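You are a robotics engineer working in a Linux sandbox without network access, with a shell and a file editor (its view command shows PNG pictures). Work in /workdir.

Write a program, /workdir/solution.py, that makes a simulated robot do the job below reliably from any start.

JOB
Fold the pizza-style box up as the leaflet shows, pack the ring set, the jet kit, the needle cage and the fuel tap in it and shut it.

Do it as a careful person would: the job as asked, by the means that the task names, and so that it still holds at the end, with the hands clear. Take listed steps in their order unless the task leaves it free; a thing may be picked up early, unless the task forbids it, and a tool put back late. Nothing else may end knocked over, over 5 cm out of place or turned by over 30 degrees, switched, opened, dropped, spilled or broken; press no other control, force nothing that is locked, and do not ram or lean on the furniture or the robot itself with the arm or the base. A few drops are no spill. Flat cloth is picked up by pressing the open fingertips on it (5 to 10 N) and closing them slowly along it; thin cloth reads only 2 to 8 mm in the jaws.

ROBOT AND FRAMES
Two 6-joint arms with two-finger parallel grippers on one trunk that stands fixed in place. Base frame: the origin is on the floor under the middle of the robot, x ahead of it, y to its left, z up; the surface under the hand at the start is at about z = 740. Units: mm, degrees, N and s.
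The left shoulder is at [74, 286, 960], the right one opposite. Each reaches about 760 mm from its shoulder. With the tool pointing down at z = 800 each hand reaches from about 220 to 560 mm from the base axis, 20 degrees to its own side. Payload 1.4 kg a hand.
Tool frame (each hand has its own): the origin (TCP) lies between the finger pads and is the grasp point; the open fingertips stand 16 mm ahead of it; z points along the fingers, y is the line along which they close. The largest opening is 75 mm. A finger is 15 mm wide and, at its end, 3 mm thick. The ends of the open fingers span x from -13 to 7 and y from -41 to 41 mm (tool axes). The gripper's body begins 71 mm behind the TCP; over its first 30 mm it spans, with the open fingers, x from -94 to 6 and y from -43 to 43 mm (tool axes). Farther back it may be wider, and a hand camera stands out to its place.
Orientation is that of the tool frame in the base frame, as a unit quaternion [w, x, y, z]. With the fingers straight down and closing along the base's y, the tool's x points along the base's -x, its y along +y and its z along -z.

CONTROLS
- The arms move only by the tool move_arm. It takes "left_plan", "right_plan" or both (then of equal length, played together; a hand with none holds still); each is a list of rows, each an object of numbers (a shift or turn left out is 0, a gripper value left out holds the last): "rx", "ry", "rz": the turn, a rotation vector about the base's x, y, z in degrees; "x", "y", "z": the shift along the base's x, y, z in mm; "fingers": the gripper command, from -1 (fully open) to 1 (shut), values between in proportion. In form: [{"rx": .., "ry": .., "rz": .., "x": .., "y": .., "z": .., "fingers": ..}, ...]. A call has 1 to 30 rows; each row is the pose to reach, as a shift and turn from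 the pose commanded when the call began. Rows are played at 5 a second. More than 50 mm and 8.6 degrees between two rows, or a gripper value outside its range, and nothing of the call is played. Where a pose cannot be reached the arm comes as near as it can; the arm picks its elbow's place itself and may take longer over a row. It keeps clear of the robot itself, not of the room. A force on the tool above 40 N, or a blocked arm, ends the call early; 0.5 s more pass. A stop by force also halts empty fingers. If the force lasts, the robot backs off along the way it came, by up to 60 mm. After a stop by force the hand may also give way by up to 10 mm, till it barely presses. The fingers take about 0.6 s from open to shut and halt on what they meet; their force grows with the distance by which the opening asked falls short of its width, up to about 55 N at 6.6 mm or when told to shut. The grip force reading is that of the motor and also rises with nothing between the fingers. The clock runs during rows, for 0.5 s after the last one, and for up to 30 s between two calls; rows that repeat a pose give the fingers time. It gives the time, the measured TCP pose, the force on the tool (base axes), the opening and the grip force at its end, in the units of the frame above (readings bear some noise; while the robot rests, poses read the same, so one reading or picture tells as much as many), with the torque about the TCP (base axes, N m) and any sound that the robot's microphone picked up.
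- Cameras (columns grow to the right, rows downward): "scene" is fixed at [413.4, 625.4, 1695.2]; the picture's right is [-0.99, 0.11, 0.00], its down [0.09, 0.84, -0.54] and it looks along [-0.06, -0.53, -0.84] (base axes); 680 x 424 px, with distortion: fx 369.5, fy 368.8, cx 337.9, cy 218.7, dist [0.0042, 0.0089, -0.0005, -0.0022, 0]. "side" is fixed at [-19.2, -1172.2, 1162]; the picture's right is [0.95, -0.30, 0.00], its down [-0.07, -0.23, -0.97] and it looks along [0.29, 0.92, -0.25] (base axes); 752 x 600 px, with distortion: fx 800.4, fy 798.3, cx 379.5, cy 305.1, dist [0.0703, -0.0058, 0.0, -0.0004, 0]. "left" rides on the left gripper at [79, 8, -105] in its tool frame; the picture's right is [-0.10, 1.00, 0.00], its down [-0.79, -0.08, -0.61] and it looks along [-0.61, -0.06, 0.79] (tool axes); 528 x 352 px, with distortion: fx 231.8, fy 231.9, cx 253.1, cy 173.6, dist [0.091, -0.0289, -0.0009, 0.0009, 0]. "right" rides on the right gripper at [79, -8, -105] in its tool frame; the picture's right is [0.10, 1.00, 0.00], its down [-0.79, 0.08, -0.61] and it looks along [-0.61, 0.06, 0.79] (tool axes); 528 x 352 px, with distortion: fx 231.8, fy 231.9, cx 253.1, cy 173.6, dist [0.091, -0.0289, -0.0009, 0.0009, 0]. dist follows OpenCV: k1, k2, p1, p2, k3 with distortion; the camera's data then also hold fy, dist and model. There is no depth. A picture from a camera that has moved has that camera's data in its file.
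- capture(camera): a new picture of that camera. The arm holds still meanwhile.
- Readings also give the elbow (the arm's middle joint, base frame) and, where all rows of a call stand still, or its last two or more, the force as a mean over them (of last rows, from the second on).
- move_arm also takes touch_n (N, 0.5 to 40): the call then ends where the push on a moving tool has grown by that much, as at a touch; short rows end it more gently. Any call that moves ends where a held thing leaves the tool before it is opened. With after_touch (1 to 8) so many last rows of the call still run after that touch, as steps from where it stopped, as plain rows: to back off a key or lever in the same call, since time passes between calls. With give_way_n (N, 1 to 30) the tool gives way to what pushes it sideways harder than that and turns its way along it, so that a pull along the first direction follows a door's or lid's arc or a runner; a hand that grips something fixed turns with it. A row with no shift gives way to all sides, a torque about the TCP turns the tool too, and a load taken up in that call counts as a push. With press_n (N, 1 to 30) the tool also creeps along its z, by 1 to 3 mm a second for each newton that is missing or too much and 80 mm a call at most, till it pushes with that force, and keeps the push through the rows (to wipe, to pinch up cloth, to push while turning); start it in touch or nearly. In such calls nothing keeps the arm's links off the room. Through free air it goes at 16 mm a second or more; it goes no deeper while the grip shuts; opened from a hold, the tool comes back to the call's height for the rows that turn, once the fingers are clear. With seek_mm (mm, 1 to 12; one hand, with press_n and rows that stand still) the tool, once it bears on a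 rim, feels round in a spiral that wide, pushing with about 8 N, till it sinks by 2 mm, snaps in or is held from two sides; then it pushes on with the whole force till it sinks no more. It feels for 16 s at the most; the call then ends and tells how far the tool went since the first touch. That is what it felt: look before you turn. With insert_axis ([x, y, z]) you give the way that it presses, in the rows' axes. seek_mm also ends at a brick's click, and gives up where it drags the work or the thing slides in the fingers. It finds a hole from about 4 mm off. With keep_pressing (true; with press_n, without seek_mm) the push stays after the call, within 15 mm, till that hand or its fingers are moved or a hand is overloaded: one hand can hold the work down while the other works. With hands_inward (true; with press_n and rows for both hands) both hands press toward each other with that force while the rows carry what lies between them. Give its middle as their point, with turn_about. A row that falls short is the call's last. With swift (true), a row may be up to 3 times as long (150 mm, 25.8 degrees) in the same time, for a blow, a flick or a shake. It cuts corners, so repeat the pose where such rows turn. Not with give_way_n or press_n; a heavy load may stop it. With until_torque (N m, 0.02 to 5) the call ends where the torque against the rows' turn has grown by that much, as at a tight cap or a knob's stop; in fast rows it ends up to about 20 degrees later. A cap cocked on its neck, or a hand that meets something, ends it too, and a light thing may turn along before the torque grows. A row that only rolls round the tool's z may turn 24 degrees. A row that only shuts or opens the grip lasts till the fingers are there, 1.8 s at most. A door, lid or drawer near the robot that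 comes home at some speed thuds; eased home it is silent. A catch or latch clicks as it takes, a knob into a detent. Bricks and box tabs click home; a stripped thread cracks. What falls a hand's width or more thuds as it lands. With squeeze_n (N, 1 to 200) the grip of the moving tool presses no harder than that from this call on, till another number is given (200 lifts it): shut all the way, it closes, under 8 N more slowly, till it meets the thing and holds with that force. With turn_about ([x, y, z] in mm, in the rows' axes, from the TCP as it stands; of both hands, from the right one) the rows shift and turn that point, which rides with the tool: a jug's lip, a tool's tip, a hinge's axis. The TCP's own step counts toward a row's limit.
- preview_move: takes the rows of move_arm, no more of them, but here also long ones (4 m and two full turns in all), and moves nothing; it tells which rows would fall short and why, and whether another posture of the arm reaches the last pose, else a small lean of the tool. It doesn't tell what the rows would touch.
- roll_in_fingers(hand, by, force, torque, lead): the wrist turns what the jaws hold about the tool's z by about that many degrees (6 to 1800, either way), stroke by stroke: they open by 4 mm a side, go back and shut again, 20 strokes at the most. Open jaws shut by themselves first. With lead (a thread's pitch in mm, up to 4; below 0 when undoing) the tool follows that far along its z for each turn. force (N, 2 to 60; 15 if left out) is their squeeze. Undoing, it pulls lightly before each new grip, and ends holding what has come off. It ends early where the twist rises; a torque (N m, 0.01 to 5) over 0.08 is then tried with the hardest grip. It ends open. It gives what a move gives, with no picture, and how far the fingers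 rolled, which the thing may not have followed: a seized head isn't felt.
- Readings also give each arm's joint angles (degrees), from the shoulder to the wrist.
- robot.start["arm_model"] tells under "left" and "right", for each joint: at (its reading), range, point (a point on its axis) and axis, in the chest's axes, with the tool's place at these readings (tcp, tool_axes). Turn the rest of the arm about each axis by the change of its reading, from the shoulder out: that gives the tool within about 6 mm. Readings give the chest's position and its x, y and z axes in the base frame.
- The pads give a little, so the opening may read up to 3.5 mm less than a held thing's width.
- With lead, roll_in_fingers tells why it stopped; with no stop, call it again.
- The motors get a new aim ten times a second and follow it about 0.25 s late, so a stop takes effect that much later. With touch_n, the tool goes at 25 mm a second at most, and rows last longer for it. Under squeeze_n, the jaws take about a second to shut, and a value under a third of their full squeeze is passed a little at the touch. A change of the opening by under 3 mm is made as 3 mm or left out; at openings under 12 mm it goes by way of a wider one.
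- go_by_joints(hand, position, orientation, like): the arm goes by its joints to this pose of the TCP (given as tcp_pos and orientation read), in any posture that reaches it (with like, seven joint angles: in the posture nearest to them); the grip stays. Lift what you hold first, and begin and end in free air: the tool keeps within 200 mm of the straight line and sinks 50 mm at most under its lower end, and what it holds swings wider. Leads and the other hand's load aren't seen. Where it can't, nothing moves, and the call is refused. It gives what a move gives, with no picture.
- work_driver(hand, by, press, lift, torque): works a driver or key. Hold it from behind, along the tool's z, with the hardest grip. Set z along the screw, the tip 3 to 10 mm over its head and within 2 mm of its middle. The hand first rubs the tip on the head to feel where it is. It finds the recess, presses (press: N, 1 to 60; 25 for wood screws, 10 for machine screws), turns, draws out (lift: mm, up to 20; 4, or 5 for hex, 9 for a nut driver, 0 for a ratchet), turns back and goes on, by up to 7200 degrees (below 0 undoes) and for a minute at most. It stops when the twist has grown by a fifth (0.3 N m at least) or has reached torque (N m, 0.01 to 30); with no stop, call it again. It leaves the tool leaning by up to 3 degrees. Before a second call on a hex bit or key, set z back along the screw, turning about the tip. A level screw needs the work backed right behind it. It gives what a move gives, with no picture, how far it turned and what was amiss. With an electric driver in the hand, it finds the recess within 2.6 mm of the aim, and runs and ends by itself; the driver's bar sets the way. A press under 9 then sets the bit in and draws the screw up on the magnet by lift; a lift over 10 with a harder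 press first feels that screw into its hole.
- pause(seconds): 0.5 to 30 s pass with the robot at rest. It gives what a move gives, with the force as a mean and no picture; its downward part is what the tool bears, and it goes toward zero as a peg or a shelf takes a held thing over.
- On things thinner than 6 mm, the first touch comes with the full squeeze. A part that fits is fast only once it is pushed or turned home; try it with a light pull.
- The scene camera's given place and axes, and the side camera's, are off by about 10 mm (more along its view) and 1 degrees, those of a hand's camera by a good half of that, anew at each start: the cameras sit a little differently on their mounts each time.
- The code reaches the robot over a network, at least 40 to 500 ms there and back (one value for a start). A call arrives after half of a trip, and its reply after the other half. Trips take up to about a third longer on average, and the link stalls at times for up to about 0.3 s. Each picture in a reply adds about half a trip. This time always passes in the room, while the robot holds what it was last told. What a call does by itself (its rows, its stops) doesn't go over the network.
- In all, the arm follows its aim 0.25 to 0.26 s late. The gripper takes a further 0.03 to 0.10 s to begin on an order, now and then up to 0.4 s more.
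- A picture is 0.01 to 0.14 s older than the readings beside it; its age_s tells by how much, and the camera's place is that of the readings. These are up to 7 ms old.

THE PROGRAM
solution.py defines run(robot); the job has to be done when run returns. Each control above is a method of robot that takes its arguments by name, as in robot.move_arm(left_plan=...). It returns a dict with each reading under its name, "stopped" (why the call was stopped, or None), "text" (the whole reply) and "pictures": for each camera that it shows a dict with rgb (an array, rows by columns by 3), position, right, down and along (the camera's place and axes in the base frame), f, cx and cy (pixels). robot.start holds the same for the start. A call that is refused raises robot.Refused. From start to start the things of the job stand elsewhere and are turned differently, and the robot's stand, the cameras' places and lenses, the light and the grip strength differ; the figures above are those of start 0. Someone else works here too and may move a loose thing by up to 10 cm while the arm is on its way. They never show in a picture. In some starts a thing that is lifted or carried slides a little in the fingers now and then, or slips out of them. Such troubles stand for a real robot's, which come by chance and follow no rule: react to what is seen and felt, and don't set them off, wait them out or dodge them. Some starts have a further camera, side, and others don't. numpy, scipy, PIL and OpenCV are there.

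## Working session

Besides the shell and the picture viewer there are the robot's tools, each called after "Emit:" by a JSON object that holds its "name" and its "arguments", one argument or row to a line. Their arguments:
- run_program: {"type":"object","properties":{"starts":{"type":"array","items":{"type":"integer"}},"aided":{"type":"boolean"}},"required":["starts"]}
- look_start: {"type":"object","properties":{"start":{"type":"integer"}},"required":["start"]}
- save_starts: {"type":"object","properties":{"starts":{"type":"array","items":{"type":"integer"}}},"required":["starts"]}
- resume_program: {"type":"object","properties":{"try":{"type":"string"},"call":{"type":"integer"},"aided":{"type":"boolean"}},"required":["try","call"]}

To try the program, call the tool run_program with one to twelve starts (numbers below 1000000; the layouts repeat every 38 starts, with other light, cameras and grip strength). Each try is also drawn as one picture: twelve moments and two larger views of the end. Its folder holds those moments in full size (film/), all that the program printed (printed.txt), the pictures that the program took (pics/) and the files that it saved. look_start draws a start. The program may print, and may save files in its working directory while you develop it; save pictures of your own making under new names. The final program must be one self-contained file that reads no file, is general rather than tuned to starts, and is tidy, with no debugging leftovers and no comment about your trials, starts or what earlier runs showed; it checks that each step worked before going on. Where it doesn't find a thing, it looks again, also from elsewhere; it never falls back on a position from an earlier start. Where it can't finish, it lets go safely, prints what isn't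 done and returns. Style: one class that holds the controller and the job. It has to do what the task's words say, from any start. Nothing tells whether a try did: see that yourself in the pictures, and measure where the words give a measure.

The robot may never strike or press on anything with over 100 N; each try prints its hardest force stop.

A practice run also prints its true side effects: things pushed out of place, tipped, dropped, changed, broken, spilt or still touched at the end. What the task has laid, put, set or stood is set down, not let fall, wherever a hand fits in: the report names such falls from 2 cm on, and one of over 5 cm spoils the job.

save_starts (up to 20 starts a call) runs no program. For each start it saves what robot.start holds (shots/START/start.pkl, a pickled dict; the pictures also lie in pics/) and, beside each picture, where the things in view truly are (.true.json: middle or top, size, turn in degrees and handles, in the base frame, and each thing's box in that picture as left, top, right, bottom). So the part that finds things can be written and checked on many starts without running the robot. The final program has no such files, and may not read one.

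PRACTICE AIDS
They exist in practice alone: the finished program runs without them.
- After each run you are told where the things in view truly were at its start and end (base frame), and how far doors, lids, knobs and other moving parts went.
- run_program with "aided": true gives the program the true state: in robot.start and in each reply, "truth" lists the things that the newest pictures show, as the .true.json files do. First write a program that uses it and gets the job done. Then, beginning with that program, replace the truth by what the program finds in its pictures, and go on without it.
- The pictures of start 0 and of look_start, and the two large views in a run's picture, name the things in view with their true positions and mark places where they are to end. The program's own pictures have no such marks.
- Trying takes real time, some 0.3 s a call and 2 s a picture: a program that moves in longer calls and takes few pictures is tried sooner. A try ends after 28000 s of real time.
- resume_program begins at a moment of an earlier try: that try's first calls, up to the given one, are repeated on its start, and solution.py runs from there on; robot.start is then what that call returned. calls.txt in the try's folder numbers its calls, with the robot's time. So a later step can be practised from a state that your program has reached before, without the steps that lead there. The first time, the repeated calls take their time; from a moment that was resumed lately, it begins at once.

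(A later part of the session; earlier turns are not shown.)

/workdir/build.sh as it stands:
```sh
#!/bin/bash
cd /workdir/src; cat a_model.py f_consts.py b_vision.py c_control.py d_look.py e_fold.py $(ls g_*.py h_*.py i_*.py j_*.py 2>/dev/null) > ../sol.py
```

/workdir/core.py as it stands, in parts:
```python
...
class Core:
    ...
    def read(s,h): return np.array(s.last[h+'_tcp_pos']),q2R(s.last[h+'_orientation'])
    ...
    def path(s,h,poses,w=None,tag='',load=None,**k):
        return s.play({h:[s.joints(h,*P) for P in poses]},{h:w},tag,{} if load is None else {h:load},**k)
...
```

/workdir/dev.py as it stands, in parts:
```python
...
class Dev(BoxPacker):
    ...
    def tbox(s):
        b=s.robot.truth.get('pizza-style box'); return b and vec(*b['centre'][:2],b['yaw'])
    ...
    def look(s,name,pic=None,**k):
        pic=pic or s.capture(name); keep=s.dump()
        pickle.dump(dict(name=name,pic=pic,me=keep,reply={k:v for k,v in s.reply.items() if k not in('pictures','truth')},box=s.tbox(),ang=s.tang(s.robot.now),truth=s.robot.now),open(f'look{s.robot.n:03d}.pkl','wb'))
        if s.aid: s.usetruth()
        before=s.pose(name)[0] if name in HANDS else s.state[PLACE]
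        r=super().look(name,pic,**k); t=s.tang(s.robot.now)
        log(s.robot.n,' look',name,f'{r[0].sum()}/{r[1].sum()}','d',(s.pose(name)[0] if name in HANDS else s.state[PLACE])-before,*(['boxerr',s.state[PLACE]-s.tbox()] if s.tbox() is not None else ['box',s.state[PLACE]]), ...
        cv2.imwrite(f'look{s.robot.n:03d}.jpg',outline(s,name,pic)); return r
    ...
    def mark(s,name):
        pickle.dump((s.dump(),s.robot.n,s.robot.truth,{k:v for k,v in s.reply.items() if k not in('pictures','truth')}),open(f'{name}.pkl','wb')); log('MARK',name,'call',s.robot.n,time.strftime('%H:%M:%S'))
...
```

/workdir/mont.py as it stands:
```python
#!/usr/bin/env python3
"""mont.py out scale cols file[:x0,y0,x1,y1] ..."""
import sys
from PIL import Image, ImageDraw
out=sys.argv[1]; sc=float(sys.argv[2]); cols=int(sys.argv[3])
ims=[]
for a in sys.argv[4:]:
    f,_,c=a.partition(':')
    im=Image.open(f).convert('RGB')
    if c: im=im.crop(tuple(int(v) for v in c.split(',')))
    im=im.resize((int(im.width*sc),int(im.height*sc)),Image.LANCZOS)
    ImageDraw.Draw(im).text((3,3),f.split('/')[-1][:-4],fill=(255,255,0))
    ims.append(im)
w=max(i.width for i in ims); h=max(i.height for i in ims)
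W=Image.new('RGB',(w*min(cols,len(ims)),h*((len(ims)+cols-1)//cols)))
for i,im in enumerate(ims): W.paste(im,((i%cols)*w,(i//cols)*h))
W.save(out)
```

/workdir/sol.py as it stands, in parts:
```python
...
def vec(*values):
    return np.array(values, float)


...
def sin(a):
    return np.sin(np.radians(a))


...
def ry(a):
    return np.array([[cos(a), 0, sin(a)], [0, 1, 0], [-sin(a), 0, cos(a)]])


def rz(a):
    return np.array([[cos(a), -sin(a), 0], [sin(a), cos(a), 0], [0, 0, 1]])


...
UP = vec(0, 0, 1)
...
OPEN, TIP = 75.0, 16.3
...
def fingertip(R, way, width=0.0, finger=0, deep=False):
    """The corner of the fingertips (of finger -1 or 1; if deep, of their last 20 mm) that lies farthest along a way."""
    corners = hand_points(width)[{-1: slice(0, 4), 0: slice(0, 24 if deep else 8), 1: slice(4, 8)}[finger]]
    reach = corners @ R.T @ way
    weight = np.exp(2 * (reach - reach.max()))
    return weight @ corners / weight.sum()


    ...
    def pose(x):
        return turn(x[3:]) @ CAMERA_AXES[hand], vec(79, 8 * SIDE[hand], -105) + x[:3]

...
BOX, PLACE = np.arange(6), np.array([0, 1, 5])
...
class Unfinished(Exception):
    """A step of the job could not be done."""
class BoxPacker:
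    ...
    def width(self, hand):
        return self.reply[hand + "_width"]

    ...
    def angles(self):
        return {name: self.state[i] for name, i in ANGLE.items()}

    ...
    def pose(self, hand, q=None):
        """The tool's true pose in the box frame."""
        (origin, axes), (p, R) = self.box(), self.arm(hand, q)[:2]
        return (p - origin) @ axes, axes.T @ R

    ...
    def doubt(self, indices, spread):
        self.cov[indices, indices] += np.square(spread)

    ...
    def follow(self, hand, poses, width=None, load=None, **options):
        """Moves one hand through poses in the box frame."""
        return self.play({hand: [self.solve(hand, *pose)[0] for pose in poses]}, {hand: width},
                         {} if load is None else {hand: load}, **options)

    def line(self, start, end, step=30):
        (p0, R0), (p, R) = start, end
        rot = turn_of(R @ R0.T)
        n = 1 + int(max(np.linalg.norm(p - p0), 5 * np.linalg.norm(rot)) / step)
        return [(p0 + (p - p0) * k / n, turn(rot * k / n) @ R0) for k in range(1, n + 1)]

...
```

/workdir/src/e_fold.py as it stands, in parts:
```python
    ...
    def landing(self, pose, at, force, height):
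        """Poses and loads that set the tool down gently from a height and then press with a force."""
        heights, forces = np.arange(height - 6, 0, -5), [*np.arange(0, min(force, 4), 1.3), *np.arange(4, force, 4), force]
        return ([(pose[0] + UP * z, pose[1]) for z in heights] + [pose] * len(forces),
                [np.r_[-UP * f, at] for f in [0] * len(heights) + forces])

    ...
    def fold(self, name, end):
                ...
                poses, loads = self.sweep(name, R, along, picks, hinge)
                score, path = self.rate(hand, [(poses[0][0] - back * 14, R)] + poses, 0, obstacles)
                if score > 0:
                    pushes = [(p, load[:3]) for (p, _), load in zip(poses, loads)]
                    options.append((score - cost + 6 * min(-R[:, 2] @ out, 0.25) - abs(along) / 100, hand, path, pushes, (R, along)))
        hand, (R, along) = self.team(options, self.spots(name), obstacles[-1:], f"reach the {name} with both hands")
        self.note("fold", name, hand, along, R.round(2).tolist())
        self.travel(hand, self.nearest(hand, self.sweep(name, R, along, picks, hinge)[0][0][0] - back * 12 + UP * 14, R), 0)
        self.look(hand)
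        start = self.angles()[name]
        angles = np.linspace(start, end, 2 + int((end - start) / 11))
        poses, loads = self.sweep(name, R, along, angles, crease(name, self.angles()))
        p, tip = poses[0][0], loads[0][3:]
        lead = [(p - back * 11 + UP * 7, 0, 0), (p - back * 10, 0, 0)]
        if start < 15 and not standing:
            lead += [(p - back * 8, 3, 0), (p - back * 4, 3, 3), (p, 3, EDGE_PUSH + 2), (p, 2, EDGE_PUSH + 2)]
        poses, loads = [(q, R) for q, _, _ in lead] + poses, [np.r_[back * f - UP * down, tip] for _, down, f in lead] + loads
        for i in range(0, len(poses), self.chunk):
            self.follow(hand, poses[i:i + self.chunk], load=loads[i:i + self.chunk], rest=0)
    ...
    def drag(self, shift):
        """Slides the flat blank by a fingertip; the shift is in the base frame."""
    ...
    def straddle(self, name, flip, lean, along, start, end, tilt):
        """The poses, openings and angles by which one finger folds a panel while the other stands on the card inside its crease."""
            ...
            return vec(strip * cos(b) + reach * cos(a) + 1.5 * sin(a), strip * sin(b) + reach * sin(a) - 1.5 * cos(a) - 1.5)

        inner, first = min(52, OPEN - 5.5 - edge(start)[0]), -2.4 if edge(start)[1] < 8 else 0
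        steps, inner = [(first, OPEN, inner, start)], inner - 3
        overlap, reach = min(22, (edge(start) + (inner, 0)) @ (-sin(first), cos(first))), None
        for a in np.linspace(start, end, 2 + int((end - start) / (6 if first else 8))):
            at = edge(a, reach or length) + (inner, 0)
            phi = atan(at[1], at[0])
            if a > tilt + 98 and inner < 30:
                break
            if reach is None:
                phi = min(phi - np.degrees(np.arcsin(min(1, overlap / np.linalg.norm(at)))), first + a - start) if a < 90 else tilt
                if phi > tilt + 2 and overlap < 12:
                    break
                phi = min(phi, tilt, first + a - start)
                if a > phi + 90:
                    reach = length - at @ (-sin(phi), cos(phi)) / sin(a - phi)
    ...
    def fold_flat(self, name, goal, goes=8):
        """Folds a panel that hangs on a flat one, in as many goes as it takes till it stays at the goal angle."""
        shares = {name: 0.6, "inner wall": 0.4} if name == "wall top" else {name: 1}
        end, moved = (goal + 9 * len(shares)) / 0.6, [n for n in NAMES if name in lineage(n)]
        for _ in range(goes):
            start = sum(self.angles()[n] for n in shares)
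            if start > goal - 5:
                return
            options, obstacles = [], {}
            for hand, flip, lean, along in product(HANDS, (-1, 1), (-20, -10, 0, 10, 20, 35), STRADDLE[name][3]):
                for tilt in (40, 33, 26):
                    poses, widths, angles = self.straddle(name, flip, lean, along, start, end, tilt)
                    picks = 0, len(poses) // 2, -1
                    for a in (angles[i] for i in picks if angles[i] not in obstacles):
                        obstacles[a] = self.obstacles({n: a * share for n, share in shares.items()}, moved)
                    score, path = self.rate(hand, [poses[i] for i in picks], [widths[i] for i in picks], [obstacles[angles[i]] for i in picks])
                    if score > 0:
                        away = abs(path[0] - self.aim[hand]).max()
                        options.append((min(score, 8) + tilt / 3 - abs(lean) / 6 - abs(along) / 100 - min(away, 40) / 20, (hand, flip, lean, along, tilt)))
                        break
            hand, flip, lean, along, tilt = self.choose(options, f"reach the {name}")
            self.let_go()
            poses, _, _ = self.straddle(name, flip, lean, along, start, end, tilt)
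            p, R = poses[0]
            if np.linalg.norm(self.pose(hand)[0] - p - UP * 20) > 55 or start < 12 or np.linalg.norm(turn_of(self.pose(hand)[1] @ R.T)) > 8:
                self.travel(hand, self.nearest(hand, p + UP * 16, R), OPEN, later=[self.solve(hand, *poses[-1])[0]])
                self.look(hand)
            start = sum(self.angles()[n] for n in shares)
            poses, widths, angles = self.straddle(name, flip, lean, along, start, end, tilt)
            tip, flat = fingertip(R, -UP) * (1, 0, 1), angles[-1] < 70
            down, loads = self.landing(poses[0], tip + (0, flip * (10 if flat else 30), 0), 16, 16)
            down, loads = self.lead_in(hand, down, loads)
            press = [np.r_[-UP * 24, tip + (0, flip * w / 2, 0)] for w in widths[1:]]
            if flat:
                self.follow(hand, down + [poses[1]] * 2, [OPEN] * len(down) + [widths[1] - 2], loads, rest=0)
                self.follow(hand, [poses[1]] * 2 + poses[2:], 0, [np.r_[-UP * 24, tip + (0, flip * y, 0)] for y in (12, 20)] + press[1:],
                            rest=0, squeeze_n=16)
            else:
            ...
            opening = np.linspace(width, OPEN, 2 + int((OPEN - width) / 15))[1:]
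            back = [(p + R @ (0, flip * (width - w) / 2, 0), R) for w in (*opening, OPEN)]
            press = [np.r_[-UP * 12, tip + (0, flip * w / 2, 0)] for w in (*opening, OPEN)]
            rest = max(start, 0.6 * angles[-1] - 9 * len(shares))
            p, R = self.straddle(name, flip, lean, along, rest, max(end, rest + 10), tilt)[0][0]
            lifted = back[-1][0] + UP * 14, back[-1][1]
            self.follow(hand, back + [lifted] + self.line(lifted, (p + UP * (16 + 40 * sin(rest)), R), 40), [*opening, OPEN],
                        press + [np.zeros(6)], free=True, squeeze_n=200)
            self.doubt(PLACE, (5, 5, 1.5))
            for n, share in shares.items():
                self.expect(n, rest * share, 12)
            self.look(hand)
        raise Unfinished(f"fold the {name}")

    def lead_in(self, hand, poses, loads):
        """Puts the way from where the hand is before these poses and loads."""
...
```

Emit:
{"name": "run_program", "arguments": {
  "starts": [7,3],
  "aided": true
}}

```text
start 7: the program crashed; ended at 85 s after 27 calls; force stops 1, the hardest at 40 N; side effects: none; picture: runs/027_start7/film.png
truly, at the start (base frame, mm): pizza-style box middle [380.0, 66.0, 741.0], turned 10.0 degrees; ring set middle [274.0, -379.0, 749.0], turned 7.0 degrees; pizza-style box inside top [379.0, 67.0, 743.0], turned 10.0 degrees; jet kit middle [302.0, -273.0, 750.0], turned 102.0 degrees; needle cage middle [389.0, -245.0, 750.0], turned -100.0 degrees; fuel tap middle [463.0, -367.0, 750.0], turned -101.0 degrees; pizza-style box left side middle [270.0, 47.0, 741.0], turned to 0.0 degrees (shut 90.0, open 0.0); pizza-style box left front ear middle [289.0, -69.0, 741.0], turned to -0.0 degrees (shut 90.0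, open 0.0); pizza-style box front wall middle [399.0, -49.0, 741.0], turned to -0.0 degrees (shut 90.0, open 0.0); pizza-style box wall top middle [403.0, -77.0, 741.0], turned to -0.0 degrees (shut 90.0, open 0.0); pizza-style box inner wall middle [408.0, -104.0, 741.0], turned to 0.0 degrees (shut 90.0, open 0.0); pizza-style box left back ear middle [251.0, 161.0, 741.0], turned to 0.0 degrees (shut 90.0, open 0.0); pizza-style box back wall middle [360.0, 180.0, 741.0], turned to -0.0 degrees (shut 90.0, open 0.0); pizza-style box right side middle [489.0, 84.0, 741.0], turned to 0.0 degrees (shut 90.0, open 0.0); pizza-style box right front ear middle [508.0, -32.0, 741.0], turned to -0.0 degrees (shut 90.0, open 0.0); pizza-style box right back ear middle [470.0, 198.0, 741.0], turned to 0.0 degrees (shut 90.0, open 0.0)
truly, at the end (base frame, mm): pizza-style box middle [344.0, 16.0, 742.0], turned 7.0 degrees; ring set middle [274.0, -379.0, 749.0], turned 7.0 degrees; pizza-style box inside top [344.0, 17.0, 743.0], turned 7.0 degrees; jet kit middle [302.0, -273.0, 750.0], turned 102.0 degrees; needle cage middle [389.0, -245.0, 750.0], turned -100.0 degrees; fuel tap middle [463.0, -367.0, 750.0], turned -101.0 degrees; pizza-style box right side middle [435.0, 27.0, 766.0], turned to 79.0 degrees (shut 90.0, open 0.0); pizza-style box right front ear middle [450.0, -90.0, 765.0], turned to -0.9 degrees (shut 90.0, open 0.0); pizza-style box right back ear middle [421.0, 142.0, 765.0], turned to -0.8 degrees (shut 90.0, open 0.0); pizza-style box front wall middle [358.0, -100.0, 742.0], turned to 0.2 degrees (shut 90.0, open 0.0); pizza-style box back wall middle [331.0, 131.0, 741.0], turned to -0.0 degrees (shut 90.0, open 0.0); pizza-style box wall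 top middle [362.0, -127.0, 742.0], turned to -0.1 degrees (shut 90.0, open 0.0); pizza-style box inner wall middle [365.0, -155.0, 742.0], turned to -0.0 degrees (shut 90.0, open 0.0); pizza-style box left side middle [234.0, 2.0, 742.0], turned to 0.2 degrees (shut 90.0, open 0.0); pizza-style box left front ear middle [248.0, -114.0, 742.0], turned to 0.3 degrees (shut 90.0, open 0.0); pizza-style box left back ear middle [220.0, 117.0, 742.0], turned to 0.3 degrees (shut 90.0, open 0.0)
truly, parts that move: pizza-style box left side turns from 90 (shut) to 0 (open) degrees: 0 at the start, 0 to 0.2 on the way, 0.2 at the end; pizza-style box left front ear turns from 90 (shut) to 0 (open) degrees: -0 at the start, -0 to 0.4 on the way, 0.3 at the end; pizza-style box front wall turns from 90 (shut) to 0 (open) degrees: -0 at the start, -0 to 0.8 on the way, 0.2 at the end; pizza-style box wall top turns from 90 (shut) to 0 (open) degrees: -0 at the start, -0.1 to -0 on the way, -0.1 at the end; pizza-style box inner wall turns from 90 (shut) to 0 (open) degrees: 0 at the start, -0.1 to 0 on the way, -0 at the end; pizza-style box left back ear turns from 90 (shut) to 0 (open) degrees: 0 at the start, 0 to 0.3 on the way, 0.3 at the end; pizza-style box back wall turns from 90 (shut) to 0 (open) degrees: -0 at the start, -0 to 0.2 on the way, -0 at the end; pizza-style box right side turns from 90 (shut) to 0 (open) degrees: 0 at the start, 0 to 142.3 on the way, 79 at the end
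Traceback (most recent call last):
  File "solution.py", line 7, in run
    s.fold_flat('right side',84,5); s.mark('rs')
    ~~~~~~~~~~~^^^^^^^^^^^^^^^^^^^
  File "/workdir/sol.py", line 936, in fold_flat
    raise Unfinished(f"fold the {name}")
sol.Unfinished: fold the right side

start 3: the program crashed; ended at 77 s after 27 calls; force stops 0; side effects: none; picture: runs/027_start3/film.png
truly, at the start (base frame, mm): pizza-style box middle [387.0, 59.0, 741.0], turned 18.0 degrees; ring set middle [549.0, -201.0, 749.0], turned 53.0 degrees; pizza-style box inside top [386.0, 60.0, 743.0], turned 18.0 degrees; jet kit middle [442.0, -275.0, 750.0], turned -79.0 degrees; needle cage middle [357.0, -241.0, 750.0], turned -58.0 degrees; fuel tap middle [695.0, -167.0, 750.0], turned 169.0 degrees; pizza-style box left side middle [281.0, 24.0, 741.0], turned to 0.0 degrees (shut 90.0, open 0.0); pizza-style box left back ear middle [245.0, 135.0, 741.0], turned to 0.0 degrees (shut 90.0, open 0.0); pizza-style box left front ear middle [317.0, -87.0, 741.0], turned to -0.0 degrees (shut 90.0, open 0.0); pizza-style box back wall middle [351.0, 169.0, 741.0], turned to -0.0 degrees (shut 90.0, open 0.0); pizza-style box front wall middle [423.0, -52.0, 741.0], turned to -0.0 degrees (shut 90.0, open 0.0); pizza-style box inner wall middle [440.0, -104.0, 741.0], turned to -0.0 degrees (shut 90.0, open 0.0); pizza-style box wall top middle [431.0, -78.0, 741.0], turned to -0.0 degrees (shut 90.0, open 0.0); pizza-style box left lid wing middle [219.0, 247.0, 741.0], turned to 0.0 degrees (shut 90.0, open 0.0); pizza-style box right side middle [492.0, 93.0, 741.0], turned to -0.0 degrees (shut 90.0, open 0.0); pizza-style box lid middle [316.0, 275.0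, 741.0], turned to -0.0 degrees (shut 90.0, open 0.0)
truly, at the end (base frame, mm): pizza-style box middle [353.0, -5.0, 742.0], turned 17.0 degrees; ring set middle [549.0, -201.0, 749.0], turned 53.0 degrees; pizza-style box inside top [353.0, -3.0, 743.0], turned 17.0 degrees; jet kit middle [442.0, -275.0, 750.0], turned -79.0 degrees; needle cage middle [355.0, -244.0, 750.0], turned -53.0 degrees; fuel tap middle [695.0, -167.0, 750.0], turned 169.0 degrees; pizza-style box right side middle [439.0, 22.0, 766.0], turned to 81.6 degrees (shut 90.0, open 0.0); pizza-style box right back ear middle [408.0, 133.0, 765.0], turned to -7.2 degrees (shut 90.0, open 0.0); pizza-style box right front ear middle [478.0, -89.0, 765.0], turned to -7.2 degrees (shut 90.0, open 0.0); pizza-style box front wall middle [388.0, -116.0, 742.0], turned to 0.2 degrees (shut 90.0, open 0.0); pizza-style box back wall middle [318.0, 106.0, 742.0], turned to -0.0 degrees (shut 90.0, open 0.0); pizza-style box wall top middle [396.0, -142.0, 742.0], turned to -0.0 degrees (shut 90.0, open 0.0); pizza-style box left side middle [247.0, -38.0, 742.0], turned to 0.3 degrees (shut 90.0, open 0.0); pizza-style box inner wall middle [405.0, -169.0, 742.0], turned to -0.0 degrees (shut 90.0, open 0.0); pizza-style box left back ear middle [213.0, 72.0, 742.0], turned to 0.2 degrees (shut 90.0, open 0.0); pizza-style box left front ear middle [283.0, -150.0, 742.0], turned to 0.4 degrees (shut 90.0, open 0.0)
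truly, parts that move: pizza-style box left side turns from 90 (shut) to 0 (open) degrees: 0 at the start, 0 to 0.3 on the way, 0.3 at the end; pizza-style box left back ear turns from 90 (shut) to 0 (open) degrees: 0 at the start, 0 to 0.3 on the way, 0.2 at the end; pizza-style box left front ear turns from 90 (shut) to 0 (open) degrees: -0 at the start, -0 to 0.4 on the way, 0.4 at the end; pizza-style box back wall turns from 90 (shut) to 0 (open) degrees: -0 at the start, -0 to 0.4 on the way, -0 at the end; pizza-style box front wall turns from 90 (shut) to 0 (open) degrees: -0 at the start, -0 to 0.6 on the way, 0.2 at the end; pizza-style box inner wall turns from 90 (shut) to 0 (open) degrees: -0 at the start, -0 to -0 on the way, -0 at the end; pizza-style box wall top turns from 90 (shut) to 0 (open) degrees: -0 at the start, -0 to -0 on the way, -0 at the end; pizza-style box left lid wing turns from 90 (shut) to 0 (open) degrees: 0 at the start, 0 to 0 on the way, -0 at the end
Traceback (most recent call last):
  File "solution.py", line 7, in run
    s.fold_flat('right side',84,5); s.mark('rs')
    ~~~~~~~~~~~^^^^^^^^^^^^^^^^^^^
  File "/workdir/sol.py", line 936, in fold_flat
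    raise Unfinished(f"fold the {name}")
sol.Unfinished: fold the right side
```

```bash
cd /workdir; for r in runs/027*; do echo $r; grep -vE "travel|look|strokes|MARK|cal |drag|slide" $r/log.txt | cut -c1-150; done
```

```text
runs/027_start3
start 08:08:49
choose reach the right side 27 18.7 left -1 0 -60 40
12 27s fold_flat l:[103 60 16] e[-0.8 0.4 -1.6] a[0 0 0] F[3 -5 19] w65/2 | 385 2 17
13 30s fold_flat l:[80 62 29] e[-3.3 3 -7.6] a[0 1 0] F[2 -2 26] w56/7 | 385 1 17 RS=53
14 33s fold_flat l:[101 60 51] e[0.6 1 -0.3] a[0 0 0] F[-8 8 1] w74/0 | 381 1 17 RS=22
choose reach the right side 33 20.5 left -1 0 -60 40
16 41s fold_flat l:[67 60 45] e[1 0.6 0.5] a[0 0 0] F[-1 0 6] w16/18 | 371 -3 17 RS=94 ['stopped in row 29 (left hand): the arm was blocked; the comma
17 45s fold_flat l:[74 61 62] e[1.2 1.9 -10.6] a[0 1 -1] F[-8 9 0] w75/0 | 359 -6 18 RS=42
choose reach the right side 48 20.5 left -1 0 -30 40
19 53s fold_flat l:[52 27 25] e[1.1 0.4 0.6] a[0 0 0] F[1 -1 3] w19/2 | 358 -6 18 RS=132 ['stopped in row 28 (left hand): the held thing left the tool
20 56s fold_flat l:[69 34 63] e[-3.6 4.5 -10.4] a[0 1 -1] F[-6 9 0] w75/0 | 357 -5 18 RS=71
choose reach the right side 53 20.8 left -1 0 0 40
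22 63s fold_flat l:[39 0 21] e[0.9 0.7 -4.5] a[0 -3 2] F[-2 -1 25] w23/5 | 357 -5 18 RS=145 RFE=-22 RBE=-22
23 67s fold_flat l:[74 -1 76] e[1.8 -0.3 0.8] a[0 0 0] F[-7 10 -1] w75/0 | 355 -5 18 RS=78 RFE=-5 RBE=-5
choose reach the right side 53 20.9 left -1 0 0 40
25 74s fold_flat l:[38 0 19] e[-0.5 0.4 -5.7] a[0 -3 2] F[-3 0 23] w24/6 | 356 -5 18 RS=146 RFE=-26 RBE=-26
26 77s fold_flat l:[73 -1 75] e[1 -0.5 -0.4] a[0 0 0] F[-8 12 0] w75/0 | 353 -5 17 RS=82 RFE=-7 RBE=-7
runs/027_start7
start 08:08:49
choose reach the right side 29 18.7 left -1 0 -60 40
12 31s fold_flat l:[104 61 14] e[0.1 1.2 -3.4] a[0 0 0] F[7 -4 19] w65/1 | 386 14 9
13 35s fold_flat l:[82 61 27] e[0.6 1.2 -0.6] a[0 0 0] F[0 0 2] w34/0 | 384 13 9 RS=20 ['stopped in row 11 (left hand): the held thing left the tool; 
14 38s fold_flat l:[100 62 46] e[-0.1 2.6 -4.9] a[0 0 -1] F[-10 7 1] w75/0 | 379 13 9
choose reach the right side 31 20.6 left -1 0 -30 40
16 45s fold_flat l:[79 25 31] e[1 0.8 0.6] a[0 0 0] F[-2 2 2] w39/8 | 367 13 8 RS=65 ['stopped in row 24 (left hand): the force on the tool passed its
17 49s fold_flat l:[68 32 64] e[-4.9 2.9 -8.5] a[0 3 -1] F[-10 9 1] w75/0 | 360 14 8 RS=33
choose reach the right side 35 20.7 left -1 0 -30 40
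19 58s fold_flat l:[56 34 11] e[-3.5 4.3 -11.9] a[0 0 1] F[3 -2 27] w14/0 | 356 14 8 RS=126
20 62s fold_flat l:[74 28 73] e[1.3 -1 -0.2] a[0 0 0] F[-8 8 0] w75/0 | 354 15 8 RS=65
choose reach the right side 40 20.8 left -1 0 0 40
22 69s fold_flat l:[44 0 16] e[1.8 0.7 -7.9] a[0 -3 2] F[-2 0 24] w20/5 | 354 15 8 RS=141 RFE=-14 RBE=-14
23 73s fold_flat l:[74 -2 75] e[2.2 -1.3 0 ] a[0 0 0] F[-10 10 -1] w75/0 | 349 15 7 RS=75 RFE=1 RBE=1
choose reach the right side 40 20.8 left -1 0 0 40
25 81s fold_flat l:[40 2 17] e[2 2.7 -7.7] a[0 -3 2] F[0 2 23] w22/5 | 349 15 7 RS=142 RFE=-17 RBE=-16
26 85s fold_flat l:[73 -1 77] e[1 0.2 1.5] a[0 0 0] F[-9 8 0] w74/0 | 344 16 7 RS=79 RFE=-1 RBE=-1
```

```bash
cd /workdir; grep -h "stopped" runs/027*/log.txt | cut -c100-400; python3 - <<'E'
t=open('src/e_fold.py').read()
a=t.index("            tip, flat = fingertip(R, -UP)"); b=t.index("            self.doubt(PLACE, (5, 5, 1.5))\n            for n, share")
t=t[:a]+'''            tip, flat = fingertip(R, -UP) * (1, 0, 1), start < 12
            down, loads = self.lead_in(hand, *self.landing(poses[0], tip + (0, flip * (10 if flat else 30), 0), 16, 16))
            press = [np.r_[-UP * 24, tip + (0, flip * w / 2, 0)] for w in widths[1:]]
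            if start < 50:
                self.follow(hand, down + [poses[1]] * 2, [OPEN] * len(down) + [widths[1] - 2], loads, rest=0)
                first = [np.r_[-UP * 24, tip + (0, flip * y, 0)] for y in ((12, 20) if flat else (30, 30))]
                self.follow(hand, [poses[1]] * 2 + poses[2:], 0, first + press[1:], rest=0, squeeze_n=16)
            else:
                self.follow(hand, down + poses[1:2] + poses[1:], [OPEN] * len(down) + [w - 2 for w in widths[1:2] * 2 + widths[1:]],
                            loads + press[:1] + press)
            (p, R), width = self.pose(hand), self.width(hand)
            opening = np.linspace(width, OPEN, 2 + int((OPEN - width) / 15))
            back = [(p + R @ (0, flip * (width - w) / 2, 0), R) for w in (*opening[1:], OPEN)]
            press = [np.r_[-UP * 10, tip + (0, flip * w / 2, 0)] for w in (*opening[1:], OPEN)]
            rest = max(start, 0.6 * angles[-1] - 9 * len(shares))
            p, R = self.straddle(name, flip, lean, along, rest, max(end, rest + 10), tilt)[0][0]
            lifted = back[-1][0] + UP * 20, back[-1][1]
            self.follow(hand, back + [lifted] + self.line(lifted, (p + UP * (16 + 40 * sin(rest)), R), 40), opening + 3,
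                        press + [np.zeros(6)], free=True, squeeze_n=200)
'''+t[b:]
t=t.replace("""        for _ in range(goes):
            start = sum(self.angles()[n] for n in shares)
            if start > goal - 5:
                return
""","""        for go in range(goes + 1):
            start = sum(self.angles()[n] for n in shares)
            if start > goal - 8:
                return
            if go == goes:
                raise Unfinished(f"fold the {name}")
""").replace("""            self.look(hand)
        raise Unfinished(f"fold the {name}")
""","""            self.look(hand)
""").replace("- min(away, 40) / 20, (hand, flip, lean, along, tilt)","- min(away, 40) / 10, (hand, flip, lean, along, tilt)")
t=t.replace("if a > tilt + 98 and inner < 30:","if a > tilt + 92 and start < 50:")
open('src/e_fold.py','w').write(t)
E
./build.sh
cat > solution.py <<'E'
import sys; sys.path.insert(0,'/workdir')
from dev import *
def run(robot):
    s=Dev(robot); s.leaflet=(vec(575,220,740) if abs(s.tbox()[2]-10)<3 else vec(750,160,740)),rz(-7)@ry(36),(vec(0,-210,0),vec(150,210,330))
    s.first(); s.mark('cal')
    s.drag(vec(385,0)-s.state[:2]); s.mark('d')
    s.fold_flat('right side',82,6); s.mark('rs')
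    s.drag(vec(410,0)-s.state[:2]); s.mark('d2')
    s.fold_flat('left side',82,6); s.mark('ls')
E
python3 sim.py 7 | tail -4
```

```text
 row 29 (left hand): the arm was blocked; the commanded pose is now the measured one']
in row 28 (left hand): the held thing left the tool; the commanded pose is now the measured one']
 row 11 (left hand): the held thing left the tool; the commanded pose is now the measured one']
ow 24 (left hand): the force on the tool passed its limit at 40 N (the readings are from after the stop); the commanded pose is now the measured one']
90 fold_flat left 26 [-47. 59. 25.] [37. 65. 60. 75. 70. -47.] room 5 gap 289 clr -1
93 fold_flat left 10 [-72. 59. 75.] [47. 38. 93. 49. 90. -33.] room 13 gap 288 clr -1
MARK ls
 7.423143625259399
```

Emit:
{"name": "run_program", "arguments": {
  "starts": [7,3],
  "aided": true
}}

```text
start 7: the program ran to its end; ended at 151 s after 51 calls; force stops 0; side effects: none; picture: runs/028_start7/film.png
truly, at the start (base frame, mm): pizza-style box middle [380.0, 66.0, 741.0], turned 10.0 degrees; ring set middle [274.0, -379.0, 749.0], turned 7.0 degrees; pizza-style box inside top [379.0, 67.0, 743.0], turned 10.0 degrees; jet kit middle [302.0, -273.0, 750.0], turned 102.0 degrees; needle cage middle [389.0, -245.0, 750.0], turned -100.0 degrees; fuel tap middle [463.0, -367.0, 750.0], turned -101.0 degrees; pizza-style box left side middle [270.0, 47.0, 741.0], turned to 0.0 degrees (shut 90.0, open 0.0); pizza-style box left front ear middle [289.0, -69.0, 741.0], turned to -0.0 degrees (shut 90.0, open 0.0); pizza-style box front wall middle [399.0, -49.0, 741.0], turned to -0.0 degrees (shut 90.0, open 0.0); pizza-style box wall top middle [403.0, -77.0, 741.0], turned to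 -0.0 degrees (shut 90.0, open 0.0); pizza-style box inner wall middle [408.0, -104.0, 741.0], turned to 0.0 degrees (shut 90.0, open 0.0); pizza-style box left back ear middle [251.0, 161.0, 741.0], turned to 0.0 degrees (shut 90.0, open 0.0); pizza-style box back wall middle [360.0, 180.0, 741.0], turned to -0.0 degrees (shut 90.0, open 0.0); pizza-style box right side middle [489.0, 84.0, 741.0], turned to 0.0 degrees (shut 90.0, open 0.0); pizza-style box right front ear middle [508.0, -32.0, 741.0], turned to -0.0 degrees (shut 90.0, open 0.0); pizza-style box right back ear middle [470.0, 198.0, 741.0], turned to 0.0 degrees (shut 90.0, open 0.0)
truly, at the end (base frame, mm): pizza-style box middle [423.0, -7.0, 741.0], turned 10.0 degrees; ring set middle [274.0, -379.0, 749.0], turned 7.0 degrees; pizza-style box inside top [423.0, -5.0, 743.0], turned 10.0 degrees; jet kit middle [302.0, -273.0, 750.0], turned 102.0 degrees; needle cage middle [389.0, -245.0, 750.0], turned -100.0 degrees; fuel tap middle [463.0, -367.0, 750.0], turned -101.0 degrees; pizza-style box left side middle [333.0, -22.0, 766.0], turned to 77.4 degrees (shut 90.0, open 0.0); pizza-style box left back ear middle [312.0, 92.0, 765.0], turned to -0.8 degrees (shut 90.0, open 0.0); pizza-style box back wall middle [403.0, 108.0, 742.0], turned to 0.2 degrees (shut 90.0, open 0.0); pizza-style box left front ear middle [352.0, -138.0, 765.0], turned to -0.8 degrees (shut 90.0, open 0.0); pizza-style box right side middle [515.0, 9.0, 765.0], turned to 74.5 degrees (shut 90.0, open 0.0); pizza-style box front wall middle [443.0, -121.0, 742.0], turned to 0.8 degrees (shut 90.0, open 0.0); pizza-style box right back ear middle [496.0, 123.0, 765.0], turned to -2.8 degrees (shut 90.0, open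 0.0); pizza-style box wall top middle [448.0, -149.0, 742.0], turned to 0.0 degrees (shut 90.0, open 0.0); pizza-style box left lid wing middle [284.0, 203.0, 742.0], turned to 0.0 degrees (shut 90.0, open 0.0); pizza-style box lid middle [384.0, 217.0, 742.0], turned to -0.2 degrees (shut 90.0, open 0.0)
truly, parts that move: pizza-style box left side turns from 90 (shut) to 0 (open) degrees: 0 at the start, 0 to 140.6 on the way, 77.4 at the end; pizza-style box left front ear turns from 90 (shut) to 0 (open) degrees: -0 at the start, -12.2 to 0.2 on the way, -0.8 at the end; pizza-style box front wall turns from 90 (shut) to 0 (open) degrees: -0 at the start, -0 to 1 on the way, 0.8 at the end; pizza-style box wall top turns from 90 (shut) to 0 (open) degrees: -0 at the start, -0.1 to -0 on the way, 0 at the end; pizza-style box inner wall turns from 90 (shut) to 0 (open) degrees: 0 at the start, -0.1 to 0 on the way, -0 at the end; pizza-style box left back ear turns from 90 (shut) to 0 (open) degrees: 0 at the start, -12.2 to 0.3 on the way, -0.8 at the end; pizza-style box back wall turns from 90 (shut) to 0 (open) degrees: -0 at the start, -0.2 to 0.6 on the way, 0.2 at the end; pizza-style box right side turns from 90 (shut) to 0 (open) degrees: 0 at the start, 0 to 137 on the way, 74.5 at the end

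start 3: the program ran to its end; ended at 148 s after 54 calls; force stops 4, the hardest at 40 N; side effects: none; picture: runs/028_start3/film.png
truly, at the start (base frame, mm): pizza-style box middle [387.0, 59.0, 741.0], turned 18.0 degrees; ring set middle [549.0, -201.0, 749.0], turned 53.0 degrees; pizza-style box inside top [386.0, 60.0, 743.0], turned 18.0 degrees; jet kit middle [442.0, -275.0, 750.0], turned -79.0 degrees; needle cage middle [357.0, -241.0, 750.0], turned -58.0 degrees; fuel tap middle [695.0, -167.0, 750.0], turned 169.0 degrees; pizza-style box left side middle [281.0, 24.0, 741.0], turned to 0.0 degrees (shut 90.0, open 0.0); pizza-style box left back ear middle [245.0, 135.0, 741.0], turned to 0.0 degrees (shut 90.0, open 0.0); pizza-style box left front ear middle [317.0, -87.0, 741.0], turned to -0.0 degrees (shut 90.0, open 0.0); pizza-style box back wall middle [351.0, 169.0, 741.0], turned to -0.0 degrees (shut 90.0, open 0.0); pizza-style box front wall middle [423.0, -52.0, 741.0], turned to -0.0 degrees (shut 90.0, open 0.0); pizza-style box inner wall middle [440.0, -104.0, 741.0], turned to -0.0 degrees (shut 90.0, open 0.0); pizza-style box wall top middle [431.0, -78.0, 741.0], turned to -0.0 degrees (shut 90.0, open 0.0); pizza-style box left lid wing middle [219.0, 247.0, 741.0], turned to 0.0 degrees (shut 90.0, open 0.0); pizza-style box right side middle [492.0, 93.0, 741.0], turned to -0.0 degrees (shut 90.0, open 0.0); pizza-style box lid middle [316.0, 275.0, 741.0], turned to -0.0 degrees (shut 90.0, open 0.0)
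truly, at the end (base frame, mm): pizza-style box middle [417.0, 1.0, 741.0], turned 20.0 degrees; ring set middle [549.0, -201.0, 749.0], turned 53.0 degrees; pizza-style box inside top [417.0, 3.0, 743.0], turned 20.0 degrees; jet kit middle [442.0, -275.0, 750.0], turned -79.0 degrees; needle cage middle [357.0, -241.0, 750.0], turned -58.0 degrees; fuel tap middle [695.0, -167.0, 750.0], turned 169.0 degrees; pizza-style box left side middle [331.0, -30.0, 765.0], turned to 76.4 degrees (shut 90.0, open 0.0); pizza-style box left back ear middle [290.0, 78.0, 765.0], turned to -1.4 degrees (shut 90.0, open 0.0); pizza-style box back wall middle [378.0, 111.0, 742.0], turned to 0.1 degrees (shut 90.0, open 0.0); pizza-style box left front ear middle [370.0, -141.0, 765.0], turned to -1.4 degrees (shut 90.0, open 0.0); pizza-style box right side middle [504.0, 33.0, 765.0], turned to 75.3 degrees (shut 90.0, open 0.0); pizza-style box front wall middle [457.0, -108.0, 742.0], turned to 0.6 degrees (shut 90.0, open 0.0); pizza-style box right back ear middle [468.0, 143.0, 764.0], turned to -6.2 degrees (shut 90.0, open 0.0); pizza-style box wall top middle [467.0, -134.0, 742.0], turned to -0.0 degrees (shut 90.0, open 0.0); pizza-style box left lid wing middle [243.0, 183.0, 742.0], turned to 0.0 degrees (shut 90.0, open 0.0); pizza-style box inner wall middle [476.0, -160.0, 742.0], turned to -0.0 degrees (shut 90.0, open 0.0)
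truly, parts that move: pizza-style box left side turns from 90 (shut) to 0 (open) degrees: 0 at the start, 0 to 137.9 on the way, 76.4 at the end; pizza-style box left back ear turns from 90 (shut) to 0 (open) degrees: 0 at the start, -5.6 to 0.2 on the way, -1.4 at the end; pizza-style box left front ear turns from 90 (shut) to 0 (open) degrees: -0 at the start, -5.6 to 0.2 on the way, -1.4 at the end; pizza-style box back wall turns from 90 (shut) to 0 (open) degrees: -0 at the start, -0 to 0.3 on the way, 0.1 at the end; pizza-style box front wall turns from 90 (shut) to 0 (open) degrees: -0 at the start, -0 to 0.8 on the way, 0.6 at the end; pizza-style box inner wall turns from 90 (shut) to 0 (open) degrees: -0 at the start, -0 to -0 on the way, -0 at the end; pizza-style box wall top turns from 90 (shut) to 0 (open) degrees: -0 at the start, -0 to -0 on the way, -0 at the end; pizza-style box left lid wing turns from 90 (shut) to 0 (open) degrees: 0 at the start, 0 to 0 on the way, 0 at the end
```

```bash
cd /workdir; for r in runs/028*; do echo $r; grep -vE "travel|look|strokes|MARK|cal |drag|slide" $r/log.txt | cut -c1-170; done
```

```text
runs/028_start3
start 08:13:41
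choose reach the right side 28 16.7 left -1 0 -60 40
12 27s fold_flat l:[103 60 16] e[-0.6 0.2 -1.6] a[0 0 0] F[5 -3 18] w66/5 | 384 -1 17
13 32s fold_flat l:[78 59 26] e[0.8 1.1 -0.6] a[0 0 0] F[0 -1 1] w23/0 | 383 -2 17 RS=22 ['stopped in row 11 (left hand): the held thing left the tool; the commanded pose
14 36s fold_flat l:[98 63 45] e[-2.4 3.7 -5.4] a[0 1 -1] F[-8 9 0] w75/0 | 381 -2 17
choose reach the right side 34 20.3 left -1 0 -60 40
16 40s fold_flat l:[97 59 18] e[-2.7 -0.3 -1.5] a[0 0 1] F[4 -5 18] w67/11 | 381 -2 17
17 44s fold_flat l:[77 59 24] e[14.4 -0.1 0.7] a[-2 -3 2] F[8 -2 27] w44/10 | 381 -2 17 RS=76
18 48s fold_flat l:[73 58 74] e[-0.8 -1.2 1.3] a[0 0 0] F[-8 8 1] w75/0 | 379 -2 17 RS=40
choose reach the right side 40 20.0 left -1 0 -60 40
20 53s fold_flat l:[90 60 15] e[-2 1.2 -4 ] a[0 1 0] F[4 -4 17] w65/0 | 379 -2 17
21 56s fold_flat l:[52 64 13] e[-5.5 4.7 -11.6] a[0 1 2] F[1 -1 27] w16/8 | 380 -2 17 RS=136 RFE=-2 RBE=-2
22 60s fold_flat l:[77 59 71] e[1.9 -0.3 -0.9] a[0 0 0] F[-7 9 0] w75/0 | 377 -2 17 RS=68 RFE=-1 RBE=-1
choose reach the right side 46 20.0 left -1 0 -30 40
24 68s fold_flat l:[45 26 25] e[-0.9 -1 0.6] a[0 0 0] F[1 -1 1] w22/2 | 377 -2 17 RS=137 RFE=-10 RBE=-10 ['stopped in row 27 (left hand): the held thing left the tool; th
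25 72s fold_flat l:[67 34 67] e[-5.2 4.3 -7.8] a[0 2 -1] F[-8 10 0] w75/0 | 375 -2 17 RS=76 RFE=-6 RBE=-6
choose reach the left side 58 16.9 left 1 0 60 40
32 87s fold_flat l:[-108 59 17] e[-4.6 -0.1 -0.7] a[1 1 0] F[-3 4 21] w66/7 | 413 0 20
33 90s fold_flat l:[-88 59 34] e[-0.8 -0.6 0.5] a[0 0 0] F[1 -2 1] w45/0 | 417 1 20 LS=23 ['stopped in row 11 (left hand): the force on the tool passed its limit at 40 N 
34 93s fold_flat l:[-102 59 48] e[-1.6 -0.7 -2.7] a[0 0 0] F[3 -8 -2] w75/0 | 416 1 20
choose reach the left side 45 17.8 left 1 -10 30 40
38 100s fold_flat l:[-100 28 18] e[-1 1.3 -1.7] a[1 0 -1] F[-3 3 18] w66/3 | 417 0 20
39 104s fold_flat l:[-87 30 27] e[-24.9 2.4 3.8] a[0 6 -1] F[-9 3 28] w41/12 | 417 0 20 LS=75
40 108s fold_flat l:[-74 26 75] e[0.5 -1.5 1.6] a[0 0 0] F[3 -7 0] w75/0 | 417 1 20 LS=41
choose reach the left side 42 18.3 left 1 -10 30 40
42 113s fold_flat l:[-92 29 17] e[0 1.5 -2.9] a[1 -1 0] F[-4 3 18] w65/2 | 416 0 20 LS=45
43 116s fold_flat l:[-57 30 19] e[-0.3 2.8 -7 ] a[-1 0 -2] F[-3 2 27] w17/8 | 415 0 20 LS=138 LFE=-6 LBE=-6
44 120s fold_flat l:[-74 26 75] e[1 -0.8 2 ] a[0 0 0] F[3 -7 -2] w75/0 | 415 0 20 LS=70 LFE=-0 LBE=-0
choose reach the left side 37 18.4 left 1 -10 30 40
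46 125s fold_flat l:[-69 30 18] e[1 0.7 -0.5] a[0 0 0] F[-1 1 2] w65/0 | 415 0 20 LS=73 ['stopped in row 14 (left hand): the force on the tool passed its limit at 40 N (t
47 126s fold_flat l:[-72 22 81] e[-0.3 -5.6 5.2] a[-2 0 0] F[-1 2 -1] w74/0 | 417 1 20 LS=70
choose reach the left side 37 18.4 left 1 -10 30 40
49 134s fold_flat l:[-51 38 28] e[0.9 0.7 -0.5] a[0 0 0] F[-7 8 3] w23/2 | 416 1 20 LS=132 ['stopped in row 28 (left hand): the force on the tool passed its limit at 40 N
50 138s fold_flat l:[-70 27 67] e[2.4 -0.3 -8.8] a[1 -1 -1] F[4 -8 -1] w74/0 | 418 2 20 LS=74
choose reach the left side 31 18.4 left 1 -10 30 40
52 145s fold_flat l:[-49 33 28] e[0.9 0.7 -0.5] a[0 0 0] F[-6 5 3] w24/2 | 417 1 20 LS=133 ['stopped in row 27 (left hand): the force on the tool passed its limit at 40 N
53 148s fold_flat l:[-69 26 68] e[3.3 -1.1 -7.3] a[0 -1 -1] F[4 -8 -1] w75/0 | 417 1 20 LS=76
runs/028_start7
start 08:13:41
choose reach the right side 28 16.7 left -1 0 -60 40
12 31s fold_flat l:[104 60 14] e[0.4 1.1 -3.5] a[0 0 0] F[6 -4 18] w65/0 | 386 12 9
13 34s fold_flat l:[83 64 26] e[-1.1 4.6 -9.9] a[0 1 1] F[5 -2 23] w54/4 | 386 12 9 RS=50
14 37s fold_flat l:[104 59 51] e[3.4 0.1 0 ] a[0 -1 0] F[-10 7 0] w75/0 | 382 12 9 RS=20
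choose reach the right side 30 20.2 left -1 0 -60 40
16 42s fold_flat l:[96 59 16] e[-3.9 -0.8 -3.4] a[0 1 0] F[5 -4 17] w66/9 | 382 12 9
17 47s fold_flat l:[78 57 30] e[1 0.8 0.6] a[0 0 0] F[1 -2 5] w42/9 | 373 10 9 RS=66 ['stopped in row 16 (left hand): the arm was blocked; the commanded pose is now the m
18 51s fold_flat l:[71 65 62] e[-2.9 5.4 -10.8] a[0 1 -1] F[-9 7 1] w75/0 | 371 10 10 RS=35
choose reach the right side 34 20.1 left -1 0 -60 40
20 56s fold_flat l:[90 59 16] e[-4.9 -0.8 -3.7] a[0 1 0] F[5 -5 18] w66/4 | 372 10 10 RS=39
21 60s fold_flat l:[53 62 13] e[-6.1 3.1 -11.1] a[0 0 1] F[2 -2 25] w13/7 | 372 10 10 RS=137 RFE=-3 RBE=-3
22 64s fold_flat l:[74 59 72] e[0 -0.5 -0.5] a[0 0 0] F[-8 7 1] w75/0 | 367 10 10 RS=69 RFE=-1 RBE=-1
choose reach the right side 39 20.1 left -1 0 -30 40
24 72s fold_flat l:[45 26 24] e[-0.8 -1.1 0.6] a[0 0 0] F[1 -1 3] w22/2 | 368 10 10 RS=137 RFE=-8 RBE=-8 ['stopped in row 27 (left hand): the held thing left the tool; th
25 76s fold_flat l:[68 34 69] e[-4.3 4.2 -6.4] a[0 1 -1] F[-9 8 -1] w75/0 | 366 11 10 RS=76 RFE=-3 RBE=-3
choose reach the left side 42 16.0 left 1 -10 30 40
32 92s fold_flat l:[-106 28 17] e[-2.9 1.1 -1.2] a[1 1 0] F[-3 2 22] w66/6 | 417 -3 11
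33 96s fold_flat l:[-92 30 31] e[-8.5 2.7 -6.3] a[1 3 -1] F[-3 1 30] w48/3 | 418 -2 11 LS=46
34 99s fold_flat l:[-105 27 49] e[-4.1 0.3 -2 ] a[1 1 0] F[4 -7 -3] w75/0 | 419 -2 11 LS=20
choose reach the left side 35 18.1 left 1 -10 60 40
36 104s fold_flat l:[-100 60 19] e[0 2.8 -1.1] a[1 0 0] F[-4 3 21] w66/7 | 419 -2 11
37 108s fold_flat l:[-84 63 28] e[-21.5 5.7 4.7] a[2 5 -2] F[-9 1 30] w43/11 | 423 -1 11 LS=67
38 112s fold_flat l:[-77 57 72] e[-2.4 -0.4 -1.5] a[0 1 0] F[5 -5 -2] w75/0 | 425 -6 10 LS=35
choose reach the left side 32 16.0 left 1 -10 30 33
40 118s fold_flat l:[-96 26 19] e[-1.8 -0.7 -1.3] a[1 -1 0] F[-5 2 21] w65/0 | 425 -7 10
41 121s fold_flat l:[-63 28 19] e[-0.8 0.8 -6.5] a[0 0 -2] F[-5 2 29] w14/5 | 424 -7 10 LS=130
42 125s fold_flat l:[-80 26 70] e[-2.2 -0.8 -1.4] a[0 1 0] F[6 -7 -2] w75/0 | 424 -7 10 LS=66
choose reach the left side 30 15.4 left 1 -20 30 40
46 135s fold_flat l:[-51 36 18] e[-10 6.1 -7.4] a[0 3 -1] F[6 -3 24] w21/3 | 423 -7 10 LS=139 LFE=-10 LBE=-10
47 139s fold_flat l:[-75 29 77] e[-2.7 -1.2 0.6] a[0 1 0] F[5 -6 -2] w75/0 | 423 -7 10 LS=73 LFE=-1 LBE=-0
choose reach the left side 28 16.6 left 1 -20 30 40
49 146s fold_flat l:[-46 36 19] e[-8.1 6.3 -7.6] a[0 3 -1] F[7 -3 25] w24/4 | 423 -7 10 LS=141 LFE=-12 LBE=-12
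50 150s fold_flat l:[-75 29 76] e[-2.8 -1.1 0.4] a[0 1 0] F[6 -7 -2] w75/0 | 423 -7 10 LS=77 LFE=-1 LBE=-1
```

```bash
cd /workdir; ls runs/028_start7 runs/028_start7/film | tr '\n' ' '; python3 mont.py v/m.png 0.55 2 runs/028_start7/look051.jpg runs/028_start7/look048.jpg runs/028_start3/look054.jpg runs/028_start3/look026.jpg
```

```text
runs/028_start7: cal.pkl calls.txt d.pkl d2.pkl film film.png log.txt look002.jpg look002.pkl look005.jpg look005.pkl look008.jpg look008.pkl look011.jpg look011.pkl look015.jpg look015.pkl look019.jpg look019.pkl look023.jpg look023.pkl look026.jpg look026.pkl look029.jpg look029.pkl look031.jpg look031.pkl look035.jpg look035.pkl look039.jpg look039.pkl look043.jpg look043.pkl look045.jpg look045.pkl look048.jpg look048.pkl look051.jpg look051.pkl ls.pkl pics printed.txt rs.pkl solution.py  runs/028_start7/film: 00_0s.png 01_13s.png 02_27s.png 03_34s.png 04_51s.png 05_64s.png 06_80s.png 07_96s.png 08_112s.png 09_121s.png 10_139s.png 11_151s.png 
```

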